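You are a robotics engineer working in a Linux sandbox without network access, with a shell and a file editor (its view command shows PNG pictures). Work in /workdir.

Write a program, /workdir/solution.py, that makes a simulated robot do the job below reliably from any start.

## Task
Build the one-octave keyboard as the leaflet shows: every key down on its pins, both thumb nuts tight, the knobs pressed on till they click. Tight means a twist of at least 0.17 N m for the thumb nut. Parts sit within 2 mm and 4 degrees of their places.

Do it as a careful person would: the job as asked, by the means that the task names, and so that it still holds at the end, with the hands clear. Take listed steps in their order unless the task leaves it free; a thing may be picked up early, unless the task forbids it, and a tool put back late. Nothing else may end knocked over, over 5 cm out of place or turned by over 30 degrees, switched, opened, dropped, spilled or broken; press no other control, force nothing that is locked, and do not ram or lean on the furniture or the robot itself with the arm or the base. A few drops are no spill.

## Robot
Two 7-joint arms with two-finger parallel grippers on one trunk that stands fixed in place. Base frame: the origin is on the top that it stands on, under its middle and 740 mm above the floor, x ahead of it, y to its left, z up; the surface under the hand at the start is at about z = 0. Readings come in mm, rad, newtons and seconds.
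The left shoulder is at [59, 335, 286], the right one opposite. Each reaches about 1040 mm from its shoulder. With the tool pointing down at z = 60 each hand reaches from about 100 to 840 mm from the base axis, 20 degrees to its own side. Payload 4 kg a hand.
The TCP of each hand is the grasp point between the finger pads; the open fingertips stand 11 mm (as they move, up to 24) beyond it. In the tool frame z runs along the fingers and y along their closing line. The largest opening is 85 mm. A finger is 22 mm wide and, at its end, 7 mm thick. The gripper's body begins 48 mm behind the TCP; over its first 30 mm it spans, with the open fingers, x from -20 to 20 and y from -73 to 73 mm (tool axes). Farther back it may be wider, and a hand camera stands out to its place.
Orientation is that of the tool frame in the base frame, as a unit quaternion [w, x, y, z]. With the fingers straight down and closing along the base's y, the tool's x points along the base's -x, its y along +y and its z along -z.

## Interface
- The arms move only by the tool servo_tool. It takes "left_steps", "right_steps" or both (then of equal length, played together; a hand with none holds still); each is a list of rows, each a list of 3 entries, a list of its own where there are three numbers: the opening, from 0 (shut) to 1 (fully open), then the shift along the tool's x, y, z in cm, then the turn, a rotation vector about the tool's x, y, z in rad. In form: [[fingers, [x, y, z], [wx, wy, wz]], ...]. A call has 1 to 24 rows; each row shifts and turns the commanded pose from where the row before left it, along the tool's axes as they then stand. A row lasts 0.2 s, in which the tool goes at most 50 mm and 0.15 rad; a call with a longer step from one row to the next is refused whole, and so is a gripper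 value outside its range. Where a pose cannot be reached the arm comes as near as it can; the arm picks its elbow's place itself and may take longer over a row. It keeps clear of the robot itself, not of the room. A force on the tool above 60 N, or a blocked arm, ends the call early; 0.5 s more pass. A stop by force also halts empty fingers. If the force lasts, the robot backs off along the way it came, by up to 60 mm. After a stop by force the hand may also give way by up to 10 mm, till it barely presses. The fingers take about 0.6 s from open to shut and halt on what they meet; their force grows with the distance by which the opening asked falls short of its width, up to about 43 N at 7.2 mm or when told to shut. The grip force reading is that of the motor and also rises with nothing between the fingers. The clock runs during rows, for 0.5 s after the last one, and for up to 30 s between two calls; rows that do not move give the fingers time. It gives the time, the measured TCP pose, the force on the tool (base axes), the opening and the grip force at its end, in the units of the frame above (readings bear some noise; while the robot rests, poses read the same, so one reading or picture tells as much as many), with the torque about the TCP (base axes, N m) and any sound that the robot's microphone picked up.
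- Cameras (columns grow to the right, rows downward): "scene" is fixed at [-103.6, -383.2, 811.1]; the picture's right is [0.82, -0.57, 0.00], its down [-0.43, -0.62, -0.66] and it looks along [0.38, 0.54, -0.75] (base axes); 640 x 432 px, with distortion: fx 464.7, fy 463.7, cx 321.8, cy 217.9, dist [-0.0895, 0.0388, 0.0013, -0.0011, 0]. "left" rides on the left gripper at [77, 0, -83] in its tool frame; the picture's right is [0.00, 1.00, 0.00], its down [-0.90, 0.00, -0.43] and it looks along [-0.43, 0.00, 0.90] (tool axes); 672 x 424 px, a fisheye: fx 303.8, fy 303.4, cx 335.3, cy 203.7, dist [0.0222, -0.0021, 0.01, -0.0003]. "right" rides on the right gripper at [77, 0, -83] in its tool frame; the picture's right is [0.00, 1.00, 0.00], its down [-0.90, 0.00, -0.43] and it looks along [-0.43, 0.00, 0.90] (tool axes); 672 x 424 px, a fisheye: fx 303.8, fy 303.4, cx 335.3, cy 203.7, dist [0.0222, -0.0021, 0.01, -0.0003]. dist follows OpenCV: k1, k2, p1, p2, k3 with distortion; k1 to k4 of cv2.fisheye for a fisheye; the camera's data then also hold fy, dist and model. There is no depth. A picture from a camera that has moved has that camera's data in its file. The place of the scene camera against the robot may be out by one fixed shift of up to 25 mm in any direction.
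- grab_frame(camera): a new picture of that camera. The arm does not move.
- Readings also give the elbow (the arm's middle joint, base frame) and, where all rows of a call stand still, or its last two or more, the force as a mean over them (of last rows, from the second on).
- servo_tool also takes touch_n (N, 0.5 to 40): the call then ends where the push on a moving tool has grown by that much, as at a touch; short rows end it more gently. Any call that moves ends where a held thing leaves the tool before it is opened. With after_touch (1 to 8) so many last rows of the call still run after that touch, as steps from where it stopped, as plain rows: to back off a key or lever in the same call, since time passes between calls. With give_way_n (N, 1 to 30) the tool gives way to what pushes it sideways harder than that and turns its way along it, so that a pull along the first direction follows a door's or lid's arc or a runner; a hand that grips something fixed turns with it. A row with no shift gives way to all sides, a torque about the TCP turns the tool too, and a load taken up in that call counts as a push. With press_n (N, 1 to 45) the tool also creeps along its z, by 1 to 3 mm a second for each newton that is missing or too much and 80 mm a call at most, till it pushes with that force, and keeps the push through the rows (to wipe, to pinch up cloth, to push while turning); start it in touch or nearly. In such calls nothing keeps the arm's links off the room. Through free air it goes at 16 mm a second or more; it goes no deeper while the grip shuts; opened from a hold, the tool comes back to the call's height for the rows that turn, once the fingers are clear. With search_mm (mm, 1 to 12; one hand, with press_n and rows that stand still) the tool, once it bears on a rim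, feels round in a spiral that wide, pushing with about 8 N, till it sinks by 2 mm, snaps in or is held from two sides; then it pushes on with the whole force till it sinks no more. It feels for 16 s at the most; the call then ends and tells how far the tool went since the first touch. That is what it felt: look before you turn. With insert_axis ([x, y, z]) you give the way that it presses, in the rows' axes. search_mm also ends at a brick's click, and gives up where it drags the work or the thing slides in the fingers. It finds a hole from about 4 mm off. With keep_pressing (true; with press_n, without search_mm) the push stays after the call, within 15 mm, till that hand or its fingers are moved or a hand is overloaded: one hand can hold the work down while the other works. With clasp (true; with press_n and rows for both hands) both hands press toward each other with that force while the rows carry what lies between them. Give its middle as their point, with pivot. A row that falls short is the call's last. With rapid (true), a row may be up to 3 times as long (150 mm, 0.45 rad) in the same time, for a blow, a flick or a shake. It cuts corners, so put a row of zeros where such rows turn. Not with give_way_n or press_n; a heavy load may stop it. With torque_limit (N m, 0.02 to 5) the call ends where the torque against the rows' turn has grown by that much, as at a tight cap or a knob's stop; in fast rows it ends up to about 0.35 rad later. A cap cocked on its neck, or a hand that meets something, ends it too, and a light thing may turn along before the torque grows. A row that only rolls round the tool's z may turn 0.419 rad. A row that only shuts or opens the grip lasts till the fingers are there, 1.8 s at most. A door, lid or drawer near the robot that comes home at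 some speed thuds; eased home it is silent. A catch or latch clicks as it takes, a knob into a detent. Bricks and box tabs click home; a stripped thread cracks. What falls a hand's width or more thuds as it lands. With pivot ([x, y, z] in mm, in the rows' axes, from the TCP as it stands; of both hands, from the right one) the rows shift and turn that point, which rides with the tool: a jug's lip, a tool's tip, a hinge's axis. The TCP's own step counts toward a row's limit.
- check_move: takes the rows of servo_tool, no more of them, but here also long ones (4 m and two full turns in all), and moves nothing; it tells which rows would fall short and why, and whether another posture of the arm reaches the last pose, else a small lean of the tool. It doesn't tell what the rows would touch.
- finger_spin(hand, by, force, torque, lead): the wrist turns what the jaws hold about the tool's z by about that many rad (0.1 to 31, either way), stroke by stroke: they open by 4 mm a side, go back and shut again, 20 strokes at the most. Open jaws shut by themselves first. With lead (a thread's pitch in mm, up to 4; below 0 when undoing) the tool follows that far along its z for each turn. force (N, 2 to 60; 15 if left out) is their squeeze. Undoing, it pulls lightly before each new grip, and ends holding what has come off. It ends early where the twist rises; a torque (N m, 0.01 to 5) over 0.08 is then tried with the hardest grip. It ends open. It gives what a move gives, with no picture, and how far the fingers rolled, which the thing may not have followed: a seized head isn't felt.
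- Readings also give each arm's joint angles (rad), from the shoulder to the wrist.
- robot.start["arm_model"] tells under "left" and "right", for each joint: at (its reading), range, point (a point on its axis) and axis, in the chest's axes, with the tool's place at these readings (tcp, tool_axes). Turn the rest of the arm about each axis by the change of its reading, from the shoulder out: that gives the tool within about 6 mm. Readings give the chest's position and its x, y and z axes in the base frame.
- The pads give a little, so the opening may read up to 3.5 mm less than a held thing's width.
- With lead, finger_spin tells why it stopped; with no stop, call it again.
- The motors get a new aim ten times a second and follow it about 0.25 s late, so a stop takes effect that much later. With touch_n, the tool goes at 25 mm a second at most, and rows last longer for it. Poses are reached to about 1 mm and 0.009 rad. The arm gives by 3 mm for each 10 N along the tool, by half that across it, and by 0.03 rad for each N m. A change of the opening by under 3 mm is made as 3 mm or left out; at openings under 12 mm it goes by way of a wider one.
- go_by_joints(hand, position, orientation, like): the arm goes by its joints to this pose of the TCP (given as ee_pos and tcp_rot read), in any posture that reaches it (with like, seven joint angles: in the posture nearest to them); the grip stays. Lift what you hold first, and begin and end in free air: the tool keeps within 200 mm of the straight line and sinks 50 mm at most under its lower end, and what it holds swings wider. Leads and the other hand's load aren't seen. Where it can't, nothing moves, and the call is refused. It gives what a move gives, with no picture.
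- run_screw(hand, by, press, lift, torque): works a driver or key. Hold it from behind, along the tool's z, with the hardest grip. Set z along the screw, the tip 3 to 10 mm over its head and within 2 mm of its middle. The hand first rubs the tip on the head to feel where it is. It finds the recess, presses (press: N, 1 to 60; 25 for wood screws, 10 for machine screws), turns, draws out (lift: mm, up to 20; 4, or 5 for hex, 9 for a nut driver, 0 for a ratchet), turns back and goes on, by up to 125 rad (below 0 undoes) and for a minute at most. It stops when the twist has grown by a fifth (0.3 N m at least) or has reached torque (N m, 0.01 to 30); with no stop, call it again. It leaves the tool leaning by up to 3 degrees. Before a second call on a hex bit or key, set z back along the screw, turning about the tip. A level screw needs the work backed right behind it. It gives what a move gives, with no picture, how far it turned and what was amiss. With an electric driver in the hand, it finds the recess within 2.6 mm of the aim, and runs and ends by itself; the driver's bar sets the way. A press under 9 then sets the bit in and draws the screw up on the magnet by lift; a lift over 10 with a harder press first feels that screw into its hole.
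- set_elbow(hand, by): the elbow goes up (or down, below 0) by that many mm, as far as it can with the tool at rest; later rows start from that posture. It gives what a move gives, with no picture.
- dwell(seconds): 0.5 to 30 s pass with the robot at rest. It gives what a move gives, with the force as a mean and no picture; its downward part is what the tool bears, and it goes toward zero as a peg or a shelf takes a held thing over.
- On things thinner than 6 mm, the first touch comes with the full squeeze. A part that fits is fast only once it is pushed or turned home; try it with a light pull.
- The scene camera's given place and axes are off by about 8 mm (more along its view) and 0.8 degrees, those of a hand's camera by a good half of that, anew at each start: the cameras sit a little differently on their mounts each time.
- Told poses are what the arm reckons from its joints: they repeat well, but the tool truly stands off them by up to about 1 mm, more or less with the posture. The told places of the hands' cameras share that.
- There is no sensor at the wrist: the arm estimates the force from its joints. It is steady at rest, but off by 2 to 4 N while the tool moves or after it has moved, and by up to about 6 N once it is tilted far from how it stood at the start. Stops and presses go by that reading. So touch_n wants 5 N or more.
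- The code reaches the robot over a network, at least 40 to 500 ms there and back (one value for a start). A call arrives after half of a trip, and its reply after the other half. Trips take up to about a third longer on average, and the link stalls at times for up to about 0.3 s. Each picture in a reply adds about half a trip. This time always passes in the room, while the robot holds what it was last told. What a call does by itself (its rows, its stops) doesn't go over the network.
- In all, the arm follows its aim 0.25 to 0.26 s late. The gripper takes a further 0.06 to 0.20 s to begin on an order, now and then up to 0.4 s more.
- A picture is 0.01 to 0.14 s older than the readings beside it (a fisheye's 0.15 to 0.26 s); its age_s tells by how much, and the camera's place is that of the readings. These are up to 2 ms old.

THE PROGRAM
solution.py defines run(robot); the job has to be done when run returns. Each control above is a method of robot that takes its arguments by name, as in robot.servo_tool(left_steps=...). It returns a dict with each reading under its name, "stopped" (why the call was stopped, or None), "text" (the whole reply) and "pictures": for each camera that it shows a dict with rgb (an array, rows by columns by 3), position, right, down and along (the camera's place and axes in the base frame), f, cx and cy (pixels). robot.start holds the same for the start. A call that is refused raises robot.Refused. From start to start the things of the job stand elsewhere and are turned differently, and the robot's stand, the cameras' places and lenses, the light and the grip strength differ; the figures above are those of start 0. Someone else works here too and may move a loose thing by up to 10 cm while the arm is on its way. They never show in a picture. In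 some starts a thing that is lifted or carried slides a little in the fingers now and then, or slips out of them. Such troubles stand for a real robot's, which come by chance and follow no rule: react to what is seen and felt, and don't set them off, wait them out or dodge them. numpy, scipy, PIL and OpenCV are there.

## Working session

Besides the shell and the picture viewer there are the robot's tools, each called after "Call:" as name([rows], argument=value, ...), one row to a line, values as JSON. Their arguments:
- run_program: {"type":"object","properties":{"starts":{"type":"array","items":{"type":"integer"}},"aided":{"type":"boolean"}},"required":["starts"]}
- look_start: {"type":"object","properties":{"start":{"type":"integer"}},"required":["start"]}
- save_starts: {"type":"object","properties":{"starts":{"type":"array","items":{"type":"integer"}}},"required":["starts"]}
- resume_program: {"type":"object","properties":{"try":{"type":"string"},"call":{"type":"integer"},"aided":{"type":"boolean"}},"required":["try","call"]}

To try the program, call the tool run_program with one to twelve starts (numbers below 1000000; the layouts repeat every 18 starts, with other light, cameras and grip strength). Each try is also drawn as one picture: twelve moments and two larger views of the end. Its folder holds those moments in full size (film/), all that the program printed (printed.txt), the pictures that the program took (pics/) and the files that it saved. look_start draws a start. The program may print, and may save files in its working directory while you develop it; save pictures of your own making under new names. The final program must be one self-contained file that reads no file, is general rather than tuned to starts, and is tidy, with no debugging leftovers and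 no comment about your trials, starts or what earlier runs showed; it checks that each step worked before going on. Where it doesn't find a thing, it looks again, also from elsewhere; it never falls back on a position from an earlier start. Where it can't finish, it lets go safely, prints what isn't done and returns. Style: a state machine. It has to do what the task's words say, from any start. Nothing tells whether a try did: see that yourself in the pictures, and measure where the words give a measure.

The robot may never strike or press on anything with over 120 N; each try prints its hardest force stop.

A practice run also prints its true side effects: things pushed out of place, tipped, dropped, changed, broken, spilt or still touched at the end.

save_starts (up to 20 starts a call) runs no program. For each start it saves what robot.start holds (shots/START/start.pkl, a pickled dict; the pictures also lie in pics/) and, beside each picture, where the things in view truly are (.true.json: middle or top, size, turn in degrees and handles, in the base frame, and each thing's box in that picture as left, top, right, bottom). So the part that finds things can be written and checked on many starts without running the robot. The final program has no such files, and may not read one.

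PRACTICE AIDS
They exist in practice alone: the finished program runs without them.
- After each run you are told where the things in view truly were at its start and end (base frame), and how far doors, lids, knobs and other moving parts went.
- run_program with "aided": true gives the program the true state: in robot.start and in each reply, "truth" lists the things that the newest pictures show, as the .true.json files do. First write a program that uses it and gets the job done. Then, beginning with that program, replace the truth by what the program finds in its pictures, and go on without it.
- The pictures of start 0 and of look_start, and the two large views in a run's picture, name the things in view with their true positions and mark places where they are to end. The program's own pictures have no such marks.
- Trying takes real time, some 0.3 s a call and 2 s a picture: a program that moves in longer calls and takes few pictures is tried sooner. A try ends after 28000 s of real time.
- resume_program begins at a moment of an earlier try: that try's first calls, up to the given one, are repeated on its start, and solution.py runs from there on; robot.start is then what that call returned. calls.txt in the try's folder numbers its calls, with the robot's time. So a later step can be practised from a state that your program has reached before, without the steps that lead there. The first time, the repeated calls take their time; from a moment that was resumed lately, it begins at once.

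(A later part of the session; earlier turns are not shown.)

```bash
cd /workdir && cat src/a_geom.py src/b_vision.py
```

```text
import math
from dataclasses import dataclass, field, replace
from functools import cached_property, lru_cache
from itertools import product

import cv2
import numpy as np
from scipy.spatial.transform import Rotation

# ---------------------------------------------------------------- poses


def vec(*values):
    return np.array(values, float)


def rot(vector):
    return cv2.Rodrigues(np.asarray(vector, float))[0]


def rotvec(matrix):
    return Rotation.from_matrix(matrix).as_rotvec()


def wrap(angle):
    return (angle + math.pi) % (2 * math.pi) - math.pi


def norm(v):
    return np.linalg.norm(v, axis=-1)


def unit(v):
    return v / np.maximum(norm(v), 1e-12)[..., None]


class Pose:
    """A rigid placement: rotation R and position p (mm)."""

    def __init__(self, p=(0, 0, 0), R=None):
        self.p = np.array(p, float)
        self.R = np.eye(3) if R is None else np.array(R, float)

    @staticmethod
    def flat(x, y, z=0.0, yaw=0.0):
        return Pose((x, y, z), rot((0, 0, yaw)))

    def __matmul__(self, other):
        return Pose(self(other.p), self.R @ other.R)

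    def __call__(self, points):
        return np.asarray(points, float) @ self.R.T + self.p

    def inv(self):
        return Pose(-self.R.T @ self.p, self.R.T)

    def nudged(self, twist):
        """Shifted and turned along its own axes."""
        return self @ Pose(twist[:3], rot(twist[3:]))

    def twist_to(self, other):
        step = self.inv() @ other
        return np.r_[step.p, rotvec(step.R)]

    def shifted(self, by):
        return Pose(self.p + by, self.R)

    def raised(self, by):
        return self.shifted((0, 0, by))

    @property
    def yaw(self):
        return math.atan2(self.R[1, 0] - self.R[0, 1], self.R[0, 0] + self.R[1, 1])

    @property
    def tilt(self):
        return math.acos(min(1.0, max(-1.0, self.R[2, 2])))


# ---------------------------------------------------------------- cameras and edge fitting

CAMERA_MOUNT = Pose((77, 0, -83), np.array([[0, -0.9032, -0.4292], [1, 0, 0], [0, -0.4292, 0.9032]]))
PAD_LENGTH = 37.5


def tip_reach(gap):
    """How far the fingertips stand beyond the TCP at this opening."""
    return 24.1 - 13.0 * (gap / 85.0) ** 2.8


def hand_blocks(gap):
    """Boxes (tool frame) that enclose the gripper as its own camera sees it."""
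    tip, half = tip_reach(gap), gap / 2
    sizes = [(12, half - 0.8, half + 8.5, tip - 40, tip + 1), (14, half + 1, half + 17, tip - 64, tip - 4),
             (20, min(half, 22) + 6, half + 37, -90, tip - 31), (36, 0, 60, -130, -66)]
    right = [[(-x, y0, z0), (x, y1, z1)] for x, y0, y1, z0, z1 in sizes]
    left = [[(-x, -y1, z0), (x, -y0, z1)] for x, y0, y1, z0, z1 in sizes]
    return np.array(right + left, float)


def blocked(points, eye, blocks, inset=0.0):
    """Which points are hidden from the eye by one of the boxes."""
    if len(blocks) == 0:
        return np.zeros(len(points), bool)
    way = eye - points
    way = np.where(abs(way) < 1e-9, 1e-9, way)[:, None]
    a = (blocks[None, :, 0] + inset - points[:, None]) / way
    b = (blocks[None, :, 1] - inset - points[:, None]) / way
    enter, leave = np.minimum(a, b).max(2), np.maximum(a, b).min(2)
    return ((enter < leave) & (leave > 0) & (enter < 1)).any(1)


class View:
    """A picture of a hand's fisheye camera and where it was taken."""

    def __init__(self, picture, tool, mount, gap):
        self.picture, self.image = picture, np.asarray(picture["rgb"], np.float32)
        self.focal = vec(picture["f"], picture["fy"])
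        self.centre = vec(picture["cx"], picture["cy"])
        self.dist = np.array(picture["dist"], float)
        self.tool, self.gap = tool, gap
        self.camera = tool @ mount

    @cached_property
    def tones(self):
        """For each pixel: how red, how blue and how bright it is (logarithms), and whether it shows the room."""
        height, width = self.image.shape[:2]
        pixels = np.stack(np.meshgrid(np.arange(2, width, 4), np.arange(2, height, 4)), -1).reshape(-1, 2)
        clear = self.inside(pixels) & ~self.behind_hand(self.camera.p + 400 * self.rays(pixels))
        clear = cv2.erode(clear.reshape(-1, len(range(2, width, 4))).astype(np.float32), np.ones((3, 3)))
        red, green, blue = cv2.split(np.log(self.image + 6))
        return cv2.merge([red - green, blue - green, (red + green + blue) / 3, cv2.resize(clear, (width, height))])

    def bend(self, angle):
        k, sq = self.dist, angle * angle
        return 1 + sq * (k[0] + sq * (k[1] + sq * (k[2] + sq * k[3])))

    def project(self, points):
        q = (np.asarray(points, float) - self.camera.p) @ self.camera.R
        off = np.maximum(np.hypot(q[..., 0], q[..., 1]), 1e-9)
        angle = np.minimum(np.arctan2(off, q[..., 2]), 1.5)
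        return q[..., :2] * (angle * self.bend(angle) / off)[..., None] * self.focal + self.centre

    def rays(self, pixels):
        q = (np.asarray(pixels, float) - self.centre) / self.focal
        radius = np.maximum(norm(q), 1e-9)
        angle = radius
        for _ in range(6):
            angle = radius / self.bend(angle)
        local = np.concatenate([q * (np.sin(angle) / radius)[..., None], np.cos(angle)[..., None]], -1)
        return local @ self.camera.R.T

    def at_height(self, pixels, z):
        rays = self.rays(pixels)
        return self.camera.p + rays * ((z - self.camera.p[2]) / np.minimum(rays[..., 2], -1e-3))[..., None]

    def inside(self, pixels, margin=4):
        height, width = self.image.shape[:2]
        return ((pixels[..., 0] > margin) & (pixels[..., 0] < width - 1 - margin) & (pixels[..., 1] > margin)
                & (pixels[..., 1] < height - 1 - margin) & (norm(pixels - self.centre) < 1.06 * self.focal[0]))

    def behind_hand(self, points):
        back = self.tool.inv()
        return blocked(back(points), back(self.camera.p), hand_blocks(self.gap))

    def sample(self, pixels, image=None):
        grid = np.atleast_3d(pixels[None] if pixels.ndim == 2 else pixels).astype(np.float32)
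        out = cv2.remap(self.image if image is None else image, grid[..., 0], grid[..., 1], cv2.INTER_LINEAR,
                        borderMode=cv2.BORDER_REPLICATE)
        return out[0] if pixels.ndim == 2 else out


PLAIN, REDNESS = 0, 1


class Shape:
    """A rigid thing as points along its edges, and as boxes that hide what lies behind it."""

    def __init__(self, spacing=2.5, of_hand=False):
        self.spacing, self.of_hand = spacing, of_hand
        self.edges = np.zeros((0, 16))
        self.blocks = np.zeros((0, 2, 3))

    def add(self, points, along, face_a, face_b, radius=0.0, crease=True, colour=PLAIN, side=0):
        rows = np.zeros((len(points), 16))
        rows[:, 0:3], rows[:, 3:6], rows[:, 6:9], rows[:, 9:12] = points, along, face_a, face_b
        rows[:, 12:] = radius, crease and not radius, colour, side
        self.edges = np.vstack([self.edges, rows])

    def line(self, a, b, face_a, face_b, margin=1.0, **style):
        a, b = vec(*a), vec(*b)
        length = norm(b - a)
        if length > 2 * margin + 0.5:
            count = max(1, round((length - 2 * margin) / self.spacing))
            steps = margin + (np.arange(count) + 0.5) * (length - 2 * margin) / count
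            self.add(a + steps[:, None] * (b - a) / length, (b - a) / length, face_a, face_b, **style)

    def block(self, low, high):
        self.blocks = np.concatenate([self.blocks, [np.sort([low, high], axis=0)]])

    def prism(self, outline, start, end, axis=2, **style):
        """A counter-clockwise outline drawn out along an axis."""
        def place(a, b, c):
            return np.roll(vec(a, b, c), axis - 2)
        corners = np.array(outline, float)
        sides = unit(np.roll(corners, -1, 0) - corners)
        normals = [place(s[1], -s[0], 0) for s in sides]
        for i, (a, b) in enumerate(zip(corners, np.roll(corners, -1, 0))):
            self.line(place(*a, start), place(*b, start), normals[i], place(0, 0, -1), **style)
            self.line(place(*a, end), place(*b, end), normals[i], place(0, 0, 1), **style)
            if sides[i - 1] @ (sides[i][1], -sides[i][0]) > 0:
                self.line(place(*a, start), place(*a, end), normals[i - 1], normals[i], **style)

    def box(self, low, high, radius=0.0, **style):
        low, high = np.sort([low, high], axis=0)
        self.block(low + 0.6 * radius, high - 0.6 * radius)
        (x0, y0, z0), (x1, y1, z1) = low + radius, high - radius
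        self.prism([(x0, y0), (x1, y0), (x1, y1), (x0, y1)], z0, z1, radius=radius, **style)

    def rod(self, x, y, radius, z0, z1, **style):
        for side in (-1, 1):
            self.line((x, y, z0), (x, y, z1), 0, 0, margin=0, radius=radius, side=side, **style)

    def ring(self, x, y, z, radius, up=1, hole=False, count=32, **style):
        angles = (np.arange(count) + 0.5) * 2 * math.pi / count
        out = np.c_[np.cos(angles), np.sin(angles), np.zeros(count)]
        self.add((x, y, z) + radius * out, np.cross((0, 0, 1), out), (0, 0, up), (0, 0, up) if hole else out, **style)

    def joined(self, other, shift):
        shape = Shape()
        shape.edges = np.vstack([self.edges, other.edges + np.r_[shift, np.zeros(13)]])
        shape.blocks = np.concatenate([self.blocks, other.blocks + shift])
        return shape

    def outline(self, eye):
        """The edge points that show from the eye (own frame), their directions and their rows."""
        rows = self.edges
        points, along, face_a, face_b = rows[:, 0:3], rows[:, 3:6], rows[:, 6:9], rows[:, 9:12]
        radius, crease, side = rows[:, 12], rows[:, 13] > 0, rows[:, 15]
        sight = unit(eye - points)
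        facing_a, facing_b = (face_a * sight).sum(1), (face_b * sight).sum(1)
        across = unit(np.cross(along, sight))
        sign = np.where(side != 0, side, np.sign((across * (face_a + face_b)).sum(1)))
        points = points + across * (sign * radius)[:, None]
        shows = (side != 0) | (facing_a * facing_b < 0) | (crease & (facing_a > 0.12) & (facing_b > 0.12))
        shows &= abs((along * sight).sum(1)) < 0.95
        index = np.flatnonzero(shows)
        index = index[~blocked(points[index], eye, self.blocks, 0.25)]
        return points[index], along[index], index


def find_edges(view, pixels, normals, colours, reach):
    """For each point, the offset along its normal to the best edge near it, and that edge's strength."""
    steps = np.arange(-reach - 2.5, reach + 2.51, 0.5)
    line = pixels[:, None] + normals[:, None] * steps[None, :, None]
    along = normals[:, None, ::-1] * (1, -1)
    profile = sum(view.sample(line + k * along) for k in (-1.2, 0, 1.2)) / 3
    profile = 16 * np.sqrt(profile + 8)
    red = colours == REDNESS
    profile[red] = (profile[red, :, 0] - profile[red, :, 1])[..., None] * 0.8
    slope = norm(2 * (profile[:, 4:] - profile[:, :-4]) + 2 * (profile[:, 3:-1] - profile[:, 1:-3])) / 6
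    steps = steps[3:-3]
    before, here, after = slope[:, :-2], slope[:, 1:-1], slope[:, 2:]
    merit = np.where((here > before) & (here >= after), np.sqrt(here) * np.exp(-1.5 * (steps / reach) ** 2), 0)
    best = np.arange(len(pixels)), merit.argmax(1)
    curve = np.minimum(before[best] - 2 * here[best] + after[best], -1e-6)
    offset = steps[best[1]] + np.clip(0.25 * (before[best] - after[best]) / curve, -0.25, 0.25)
    return offset, np.where(merit[best] > 0, here[best], 0)


@dataclass
class Edges:
    """Edge points of a shape (own frame) matched with points of a picture."""
    view: View
    points: np.ndarray
    normals: np.ndarray
    found: np.ndarray
    trust: np.ndarray
    index: np.ndarray

    def misses(self, pose):
        return ((self.view.project(pose(self.points)) - self.found) * self.normals).sum(1)


def match_edges(view, shape, pose, reach, others=()):
    points, along, index = shape.outline(pose.inv()(view.camera.p))
    world = pose(points)
    pixels = view.project(world)
    keep = view.inside(pixels)
    if not shape.of_hand:
        keep &= ~view.behind_hand(world)
    for other, place in others:
        back = place.inv()
        keep &= ~blocked(back(world), back(view.camera.p), other.blocks, -0.8)
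    points, along, index, pixels = points[keep], along[keep], index[keep], pixels[keep]
    if len(points) == 0:
        return Edges(view, points, pixels, pixels, np.zeros(0), index)
    normals = unit(view.project(pose(points + 0.1 * along)) - pixels)[:, ::-1] * (-1, 1)
    offset, strength = find_edges(view, pixels, normals, shape.edges[index, 14], reach)
    trust = np.clip((strength - 2.5) / 5, 0, 1)
    return Edges(view, points, normals, pixels + normals * offset[:, None], trust, index)


@dataclass
class Fit:
    pose: Pose
    support: float      # share of the edge points in view that lie on an edge of the picture
    count: int          # how many do


def adjust(terms, sigma, reaches, start=None):
    """Finds the unknowns (zero, give or take sigma) that put the shapes' edges on those in the pictures.

    Each term is a view, a shape, a function from the unknowns to the shape's pose, and what may hide it.
    """
    sigma = np.array(sigma, float)
    x = np.zeros(len(sigma)) if start is None else start / sigma
    eye = np.eye(len(sigma))
    for reach in reaches:
        matches = [(match_edges(view, shape, place(x * sigma), reach, others), place)
                   for view, shape, place, others in terms]

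        def misses(at):
            return np.concatenate([match.misses(place(at * sigma)) for match, place in matches])
        base = misses(x)
        trust = np.concatenate([match.trust for match, _ in matches])
        jacobian = np.array([(misses(x + 1e-3 * probe) - base) * 1e3 for probe in eye]).T
        step = np.zeros(len(sigma))
        for scale in np.geomspace(0.6, 0.25, 6) * reach:
            weight = trust / (1 + ((base + jacobian @ step) / scale) ** 2) ** 2 / max(1.0, 0.3 * reach) ** 2
            step = -np.linalg.solve(jacobian.T @ (jacobian * weight[:, None]) + eye, jacobian.T @ (weight * base) + x)
        x = x + step
    good = trust * (abs(base + jacobian @ step) < 0.9)
    return x * sigma, good.sum() / max(len(good), 1), int(good.sum())


def fit_shape(views, shape, guess, sigma, reaches=(8, 5, 3, 2), others=(), start=None):
    """Moves a shape from a guess (good to sigma, own axes) until it matches the pictures."""
    terms = [(view, shape, guess.nudged, others) for view in views]
    twist, support, count = adjust(terms, sigma, reaches, None if start is None else guess.twist_to(start))
    return Fit(guess.nudged(twist), support, count)


def scan_shape(views, shape, guess, sigma, others=(), tries=800):
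    """Of many poses around a guess, the one whose edges fall on the most contrast."""
    twists = np.random.default_rng(0).normal(size=(tries, 6)) * sigma
    turns = guess.R @ Rotation.from_rotvec(twists[:, 3:]).as_matrix()
    score = np.zeros(tries)
    for view in views:
        match = match_edges(view, shape, guess, 2, others)
        if len(match.points):
            pixels = view.project(match.points @ turns.transpose(0, 2, 1) + guess(twists[:, None, :3]))
            one, other = (view.sample(pixels + way * match.normals, view.tones) for way in (-1.5, 1.5))
            score += np.minimum(norm((one - other)[..., :3]), 0.3).sum(1)
    return guess.nudged(twists[score.argmax()])


def merit(views, shape, pose, others=()):
    """The share of a shape's edges that show in the pictures, beyond what chance gives at that spot.

    Its ends count as much as its sides.
    """
    def share(place):
        matches = [match_edges(view, shape, place, 2, others) for view in views]
        shown = np.concatenate([match.trust * (abs(match.misses(place)) < 0.9) for match in matches])
        lengthwise = np.concatenate([abs(shape.edges[match.index, 4]) > 0.7 for match in matches])
        return np.mean([shown[group].sum() / (group.sum() + 4) for group in (lengthwise, ~lengthwise)])
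    return share(pose) - np.mean([share(pose.nudged(vec(x, y, 0, 0, 0, 0))) for x in (-5, 5) for y in (-5, 5)])
```

```bash
cd /workdir && cat src/c_models.py src/d_calib.py src/e_arm.py
```

```text
# ---------------------------------------------------------------- the kit, in mm
# Every part has its origin under its middle, x toward the player's right and y toward the rear.

PITCH = 23.5
WHITE_PLACES = [(k - 3.5) * PITCH for k in range(8)]
BLACK_PLACES = [k * PITCH for k in (-3, -2, 0, 1, 2)]
STUD_PLACES, SHAFT_PLACES, POST_ROW = (-96.0, 96.0), (-46.0, 0.0, 46.0), 64.0
WHITE_PIN_ROW, BLACK_PIN_ROW, REAR_PIN_ROW = -60.0, -22.0, 35.8
FELT_TOP, BLOCK_TOP, POST_TOP = 17.2, 40.6, 60.5
WHITE_HOLE, BLACK_HOLE, PANEL_HOLES = 54.0, 30.7, 9.0
PANEL_THICKNESS, NUT_HEIGHT, KNOB_HEIGHT = 6.0, 14.0, 17.0
X, Y, Z = np.eye(3)


def case_shape():
    shape = Shape(3.0)
    shape.box((-94.5, -83.3, 0), (94.5, 83.5, 15.7))
    shape.box((-94.5, 48.8, 15.7), (94.5, 83.5, BLOCK_TOP))
    rows = shape.edges
    shape.edges = rows[(abs(rows[:, 3]) > 0.9) & (rows[:, 2] > 1) & ~((rows[:, 1] > 0) & (rows[:, 2] < 20))]
    for front, rear in ((-70, -50), (-30, -14), (26, 46)):
        for y, way in ((front, -1), (rear, 1)):
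            shape.line((-92, y, FELT_TOP), (92, y, FELT_TOP), way * Y, Z, crease=False, colour=REDNESS)
            shape.line((-92, y, 15.7), (92, y, 15.7), way * Y, -Z, crease=False, colour=REDNESS)
    for side in (-1, 1):
        shape.box((side * 94.5, -85.7, 2.5), (side * 111, 25, 23.4), radius=2.7)
        shape.box((side * 94.5, 25, 2.5), (side * 111, 86.3, 40.7), radius=2.7)
        for front, rear in ((-83, -72), (-48, -32), (-11, 24)):
            shape.line((side * 94.5, front, 15.7), (side * 94.5, rear, 15.7), Z, -side * X, colour=REDNESS)
    for x in STUD_PLACES:
        shape.rod(x, POST_ROW, 3.1, 43, 58)
    for x in SHAFT_PLACES:
        shape.rod(x, POST_ROW - 0.3, 2.4, 43, 58)
    shape.spacing = 1.5
    for places, row in ((WHITE_PLACES, WHITE_PIN_ROW), (BLACK_PLACES, BLACK_PIN_ROW)):
        for x in places:
            shape.rod(x, row, 1.5, 18.5, 23, colour=REDNESS)
            shape.rod(x, REAR_PIN_ROW, 1.5, 18.5, 25, colour=REDNESS)
    return shape


def white_shape(left_notch, right_notch):
    shape = Shape(2.0)
    head, notch, end = 11.4, -19, 64
    left, right = -5.75 if left_notch else -head, 5.75 if right_notch else head
    shape.prism([(-head, -end), (head, -end)] + [(head, notch), (right, notch)] * right_notch
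                + [(right, end), (left, end)] + [(left, notch), (-head, notch)] * left_notch, 1, 16)
    shape.block((-head, -end, 0), (head, notch, 16))
    shape.block((left, -end, 0), (right, end, 16))
    shape.ring(0, WHITE_HOLE, 16, 1.8, hole=True, count=12)
    return shape


def black_shape():
    shape = Shape(2.0)
    body, ridge, end, front, rear, low, top = 5.3, 4.85, 40.4, -35.2, 17.7, 16, 28
    slope = unit(vec(0, low - top, front + end))
    for way in (-1, 1):
        x, r, flank = way * body, way * ridge, unit(vec(way * (top - low), 0, body - ridge))
        shape.line((x, -end, 1), (x, end, 1), way * X, -Z)
        shape.line((x, rear, low), (x, end, low), way * X, Z)
        shape.line((r, front, top), (r, rear, top), flank, Z)
        shape.line((x, -end, 0), (x, -end, low), way * X, -Y)
        shape.line((x, end, 0), (x, end, low), way * X, Y)
        shape.line((x, -end, low), (r, front, top), flank, slope)
        shape.line((x, rear, low), (r, rear, top), flank, Y)
        shape.line((x, -end, low), (x, rear, low), way * X, flank, crease=False)
        shape.line((-body, way * end, 1), (body, way * end, 1), way * Y, -Z)
    shape.line((-body, end, low), (body, end, low), Y, Z)
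    shape.line((-body, -end, low), (body, -end, low), -Y, slope)
    shape.line((-ridge, front, top), (ridge, front, top), slope, Z)
    shape.line((-ridge, rear, top), (ridge, rear, top), Y, Z)
    shape.block((-body, -end, 0), (body, end, low))
    shape.block((-ridge, front, 0), (ridge, rear, top))
    shape.ring(0, BLACK_HOLE, low, 1.8, hole=True, count=12)
    return shape


def panel_shape():
    shape = Shape(3.0)
    shape.box((-111, -29, 0), (111, 29, PANEL_THICKNESS))
    for places, radius in ((STUD_PLACES, 3.3), (SHAFT_PLACES, 3.1)):
        for x in places:
            shape.ring(x, PANEL_HOLES, PANEL_THICKNESS, radius, hole=True, count=16)
    return shape


def round_shape(radius, bottom, rim, mark_radius, mark_height):
    """An upright cylinder with a round mark on its top."""
    shape = Shape(2.0)
    shape.ring(0, 0, rim, radius)
    shape.ring(0, 0, bottom, radius, up=-1)
    shape.rod(0, 0, radius, bottom + 0.5, rim - 0.5)
    shape.ring(0, 0, mark_height, mark_radius, hole=True, count=round(4 * mark_radius))
    shape.block((-0.7 * radius, -0.7 * radius, bottom), (0.7 * radius, 0.7 * radius, rim))
    return shape


def pads_shape():
    """The open finger pads, in the tool's frame."""
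    shape = Shape(1.5, of_hand=True)
    for way in (-1, 1):
        shape.box((-10.9, way * 42.8, -26.55), (10.9, way * 49.55, 10.9), crease=False)
    return shape


CASE, PANEL, BLACK, PADS = case_shape(), panel_shape(), black_shape(), pads_shape()
NUT, KNOB = round_shape(11.8, 6, NUT_HEIGHT, 2.9, NUT_HEIGHT), round_shape(9.95, 1, 16.4, 7.3, KNOB_HEIGHT)


@dataclass(eq=False)
class Kind:
    """A sort of part and how it is handled."""
    name: str
    shape: Shape
    holds: list         # where it may be gripped, best first: x, y, height of the fingertips, width
    across: int         # the axis that the fingers close along
    top: tuple          # where it is pressed down
    entry: float        # how high over its seat it meets its pins or posts
    caught: float       # how high over its seat they all guide it
    round: bool = False


def white_kind(left_notch, right_notch):
    middle, width = 2.8 * (left_notch - right_notch), 22.4 - 5.6 * (left_notch + right_notch)
    holds = [(middle, 15, 9, width), (middle, -3, 9, width), (0, -38, 9, 22.4), (middle, 30, 9, width)]
    return Kind("white key", white_shape(left_notch, right_notch), holds, 0, (middle, 8, 16), 22, 10)


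WHITE_KINDS = C_KEY, D_KEY, E_KEY, TOP_KEY = [white_kind(*notches) for notches in ((0, 1), (1, 1), (1, 0), (0, 0))]
BLACK_KIND = Kind("black key", BLACK, [(0, y, 20, 10.5) for y in (-6, -20, 6)], 0, (0, 0, 28), 22, 10)
PANEL_KIND = Kind("panel", PANEL, [(x, 0, 1, 58) for x in (-23.5, 0, 23.5)], 1, (-23, 6, PANEL_THICKNESS), 20, 15)
NUT_KIND = Kind("thumb nut", NUT, [(0, 0, 4, 24)], 0, (0, 0, NUT_HEIGHT), 14, 14, round=True)
KNOB_KIND = Kind("knob", KNOB, [(0, 0, 4, 19.6)], 0, (0, 0, KNOB_HEIGHT), 13, 8, round=True)


@dataclass(eq=False)
class Step:
    """A part of the leaflet and its seat in the case."""
    name: str
    kind: Kind
    seat: Pose


STEPS = ([Step("white key " + note, kind, Pose((x, REAR_PIN_ROW - WHITE_HOLE, FELT_TOP)))
          for note, kind, x in zip("C D E F G A B C'".split(), (C_KEY, D_KEY, E_KEY, C_KEY, D_KEY, D_KEY, E_KEY, TOP_KEY),
                                   WHITE_PLACES)]
         + [Step(f"black key {note}#", BLACK_KIND, Pose((x, REAR_PIN_ROW - BLACK_HOLE, FELT_TOP)))
            for note, x in zip("CDFGA", BLACK_PLACES)]
         + [Step("panel", PANEL_KIND, Pose((0, POST_ROW - PANEL_HOLES, BLOCK_TOP)))]
         + [Step(side + " thumb nut", NUT_KIND, Pose((x, POST_ROW, BLOCK_TOP + PANEL_THICKNESS)))
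            for side, x in zip(("left", "right"), STUD_PLACES)]
         + [Step(label + " knob", KNOB_KIND, Pose((x, POST_ROW, 48.0)))
            for label, x in zip(("pitch", "tone", "level"), SHAFT_PLACES)])


def solid(*boxes):
    shape = Shape()
    for low, high in boxes:
        shape.block(low, high)
    return shape


PINS = solid(*[((-86, row - 4, 0), (86, row + 4, top))
               for row, top in ((WHITE_PIN_ROW, 29), (BLACK_PIN_ROW, 29), (REAR_PIN_ROW, 39))],
             *[((x - 4, POST_ROW - 4, 0), (x + 4, POST_ROW + 4, POST_TOP)) for x in STUD_PLACES + SHAFT_PLACES])
TRUNK = solid(((-70, -70, 0), (58, 70, 15)), ((-70, -45, 0), (45, 45, 800)),
              ((15, 285, 0), (105, 375, 340)), ((15, -375, 0), (105, -285, 340)))


def calibrate(views, case):
    """The camera's true place on its hand, and the case's pose, from views of the case and of the open pads."""
    sigma = np.r_[6, 6, 1, 0.004, 0.004, 0.04, 4, 4, 4, 0.008, 0.008, 0.008,
                  np.tile((0.3, 0.3, 0.3, 0.001, 0.001, 0.001), len(views))]
    mount = views[0].tool.inv() @ views[0].camera
    x = np.zeros(len(sigma))

    def case_term(i, view):
        return view, CASE, lambda at: (view.camera @ mount.nudged(at[6:12] + at[12 + 6 * i:18 + 6 * i]).inv()
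                                       @ view.tool.inv() @ case.nudged(at[:6])), ()
    for i, view in enumerate(views):
        fits = [fit_shape([view], CASE, case, (10, 10, 6, 0.015, 0.015, 0.05), (16, 12, 9, 6, 4, 3),
                          start=case.shifted((dx, dy, 0))) for dx in (-9, 0, 9) for dy in (-9, 0, 9)]
        seen = max(fits, key=lambda fit: fit.support).pose
        x[12 + 6 * i:18 + 6 * i] = view.camera.twist_to(case @ seen.inv() @ view.camera)
    terms = [case_term(i, view) for i, view in enumerate(views)]
    x, _, _ = adjust(terms, sigma, (3, 3, 3), x)
    terms += [(view, PADS, lambda at, view=view: view.camera @ mount.nudged(at[6:12]).inv(), ()) for view in views]
    x, support, _ = adjust(terms, sigma, (5, 3, 2, 2), x)
    return mount.nudged(x[6:12]), case.nudged(x[:6]), support


# ---------------------------------------------------------------- arms

FINGERS_DOWN = np.diag([-1.0, 1.0, -1.0])
FULL_OPENING = 85.0
WRIST_LENGTH = 309.5
NEAREST, FARTHEST = 250.0, 725.0    # how near and far from its shoulder a wrist can be


def hand_pose(x, y, z, yaw=0.0, pitch=0.0):
    """Fingers down with the camera looking toward yaw; pitch swings the fingers that way."""
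    return Pose((x, y, z), rot((0, 0, yaw)) @ rot((0, -pitch, 0)) @ FINGERS_DOWN)


def heading(tool):
    return math.atan2(-tool.R[0, 1], tool.R[1, 1])


def lean(tool):
    return rotvec(rot((0, 0, -heading(tool))) @ tool.R @ FINGERS_DOWN)


def efforts(path):
    """How many rows each step of a path needs."""
    steps = np.array([a.twist_to(b) for a, b in zip(path, path[1:])])
    return np.maximum(norm(steps[:, :3]) / 45, norm(steps[:, 3:]) / 0.138)


class Arm:
    """One arm with its gripper and camera. Every move is reckoned from the measured pose."""

    def __init__(self, robot, side):
        self.robot, self.side = robot, side
        self.sign = 1 if side == "left" else -1
        self.shoulder = vec(60, 330 * self.sign, 286)
        self.mount, self.calibrated = CAMERA_MOUNT, False
        self.opening = FULL_OPENING
        self.sounds = ""
        self.read(robot.start)

    def read(self, reply):
        w, x, y, z = reply[self.side + "_tcp_rot"]
        self.tool = Pose(reply[self.side + "_ee_pos"], Rotation.from_quat((x, y, z, w)).as_matrix())
        self.gap = reply[self.side + "_finger_gap"]
        self.force = np.array(reply[self.side + "_contact_force"])
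        self.joints = reply[self.side + "_joint angles"]
        self.sounds += " ".join(line for line in reply["text"].split("\n") if line.startswith("heard"))

    def polar(self, point):
        x, y = point[:2] - self.shoulder[:2]
        return math.hypot(x, y), math.atan2(y, x)

    def span(self, tool):
        return norm(tool((0, 0, -WRIST_LENGTH)) - self.shoulder)

    def swing(self, tool, near=2.9):
        """How far the wrist is wound from looking straight away from the shoulder; it can go about one turn."""
        return near + wrap(self.sign * (heading(tool) - self.polar(tool.p)[1]) - near)

    def winding(self):
        return self.swing(self.tool, math.pi - 0.15 - self.joints[6] - self.joints[4] * math.cos(self.joints[5]))

    def within_reach(self, tool, nearest=NEAREST + 6, farthest=FARTHEST - 6):
        """The pose, shifted away from the shoulder or toward it as far as the arm needs."""
        out = unit(np.r_[tool.p[:2] - self.shoulder[:2], 0])
        wrist = tool((0, 0, -WRIST_LENGTH)) - self.shoulder
        span = min(max(norm(wrist), nearest), farthest)
        along = wrist @ out
        if span == norm(wrist) or along ** 2 + span ** 2 < wrist @ wrist:
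            return tool
        return tool.shifted(out * (math.sqrt(along ** 2 + span ** 2 - wrist @ wrist) - along))

    def leg(self, start, goal, swing, goal_swing):
        """Poses a row apart along the straight way, bent where it would pass too near the shoulder."""
        (r0, a0), (r1, a1) = self.polar(start.p), self.polar(goal.p)
        leans, spans = (lean(start), lean(goal)), (self.span(start), self.span(goal))
        arc = max(min(abs(a1 - a0), 3.0), 1e-6)

        def at(t):
            inverse = (math.sin((1 - t) * arc) / r0 + math.sin(t * arc) / r1) / math.sin(arc)
            radius, azimuth = max(1 / inverse, min(r0, r1, 200) - 1), a0 + (a1 - a0) * t
            yaw = azimuth + self.sign * (swing + (goal_swing - swing) * t)
            place = self.shoulder[:2] + radius * vec(math.cos(azimuth), math.sin(azimuth))
            pose = Pose((*place, start.p[2] + (goal.p[2] - start.p[2]) * t),
                        rot((0, 0, yaw)) @ rot(leans[0] + (leans[1] - leans[0]) * t) @ FINGERS_DOWN)
            return self.within_reach(pose, min(NEAREST + 6, *spans) - 0.5, max(FARTHEST - 6, *spans) + 0.5)
        times = np.linspace(0, 1, 5 + int(norm(goal.p - start.p) / 15 + abs(goal_swing - swing) * 10))
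        effort = np.r_[0, np.cumsum(efforts([at(t) for t in times]) + 1e-6)]
        marks = np.linspace(0, effort[-1], math.ceil(effort[-1]) + 1)[1:-1]
        return [at(t) for t in np.interp(marks, effort, times)] + [goal]

    def path(self, stops, swing, goal_swing, turn_at):
        """Poses from stop to stop; the wrist winds to its new swing after the stop with that number."""
        swings = [self.swing(pose, swing if i <= turn_at else goal_swing) for i, pose in enumerate(stops)]
        return [pose for i in range(len(stops) - 1) if stops[i] is not stops[i + 1]
                for pose in self.leg(stops[i], stops[i + 1], swings[i], swings[i + 1])]

    def rows(self, path):
        steps = [a.twist_to(b) for a, b in zip([self.tool] + path, path)]
        return [[self.opening / FULL_OPENING, (step[:3] / 10).tolist(), step[3:].tolist()] for step in steps]

    def can_follow(self, path):
        """Asks the robot whether the whole path is in reach."""
        path = [self.tool] + path
        while len(path) > 25:
            bends = [norm(a.p + c.p - 2 * b.p) + norm(a.p - c.p) / 8 + 30 * norm(a.twist_to(c)[3:])
                     for a, b, c in zip(path, path[1:], path[2:])]
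            del path[1 + int(np.argmin(bends))]
        try:
            return "short" not in self.robot.check_move(**{self.side + "_steps": self.rows(path[1:])})["text"]
        except self.robot.Refused:
            return False

    def follow(self, path, rest=0, stride=49.5, **options):
        """True if the path was run to its end."""
        fine = []
        for start, goal in zip([self.tool] + path, path):
            step = start.twist_to(goal)
            count = math.ceil(max(norm(step[:3]) / stride, norm(step[3:]) / 0.149, 1e-9))
            fine += [start.nudged(step * k / count) for k in range(1, count + 1)]
        rows = self.rows(fine + fine[-1:] * rest)
        for first in range(0, len(rows), 24):
            reply = self.robot.servo_tool(**{self.side + "_steps": rows[first:first + 24]}, **options)
            self.read(reply)
            if reply["stopped"] or "out of reach" in reply["text"]:
                return False
        return True

    def move(self, goal, rest=1, **options):
        """A short, straight move."""
        return self.follow([goal], rest, **options)

    def settle(self, goal, **options):
        """The same, made good if the arm ends beside its aim."""
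        for _ in range(3):
            if not self.move(goal, **options):
                return False
            miss = goal.twist_to(self.tool)
            if norm((self.tool.p - goal.p)[:2]) < 0.35 and abs(miss[2]) < 0.8 and norm(miss[3:]) < 0.005:
                break
        return True

    def set_opening(self, opening):
        self.opening = min(max(float(opening), 0.0), FULL_OPENING)
        self.move(self.tool, rest=0)

    def look(self):
        picture = self.robot.grab_frame(camera=self.side)["pictures"][self.side]
        return View(picture, self.tool, self.mount, self.gap)

    def straighten(self):
        """Brings the joints back to their usual posture; the hand ends where it was."""
        x, y, z, w = Rotation.from_matrix(self.tool.R).as_quat()
        like = [-self.sign * self.polar(self.tool.p)[1], 0.2, 0, 1.8, 0, 1.2, 2.9 - self.swing(self.tool)]
        self.read(self.robot.go_by_joints(hand=self.side, position=self.tool.p.tolist(), orientation=[w, x, y, z],
                                          like=like))

    def facing(self, radius, azimuth, z, swing, pitch=0.0):
        """A pose given from the shoulder; the azimuth counts toward the arm's own side."""
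        x, y = self.shoulder[:2] + radius * vec(math.cos(azimuth), math.sin(self.sign * azimuth))
        return hand_pose(x, y, z, self.sign * (azimuth + swing), pitch)
```

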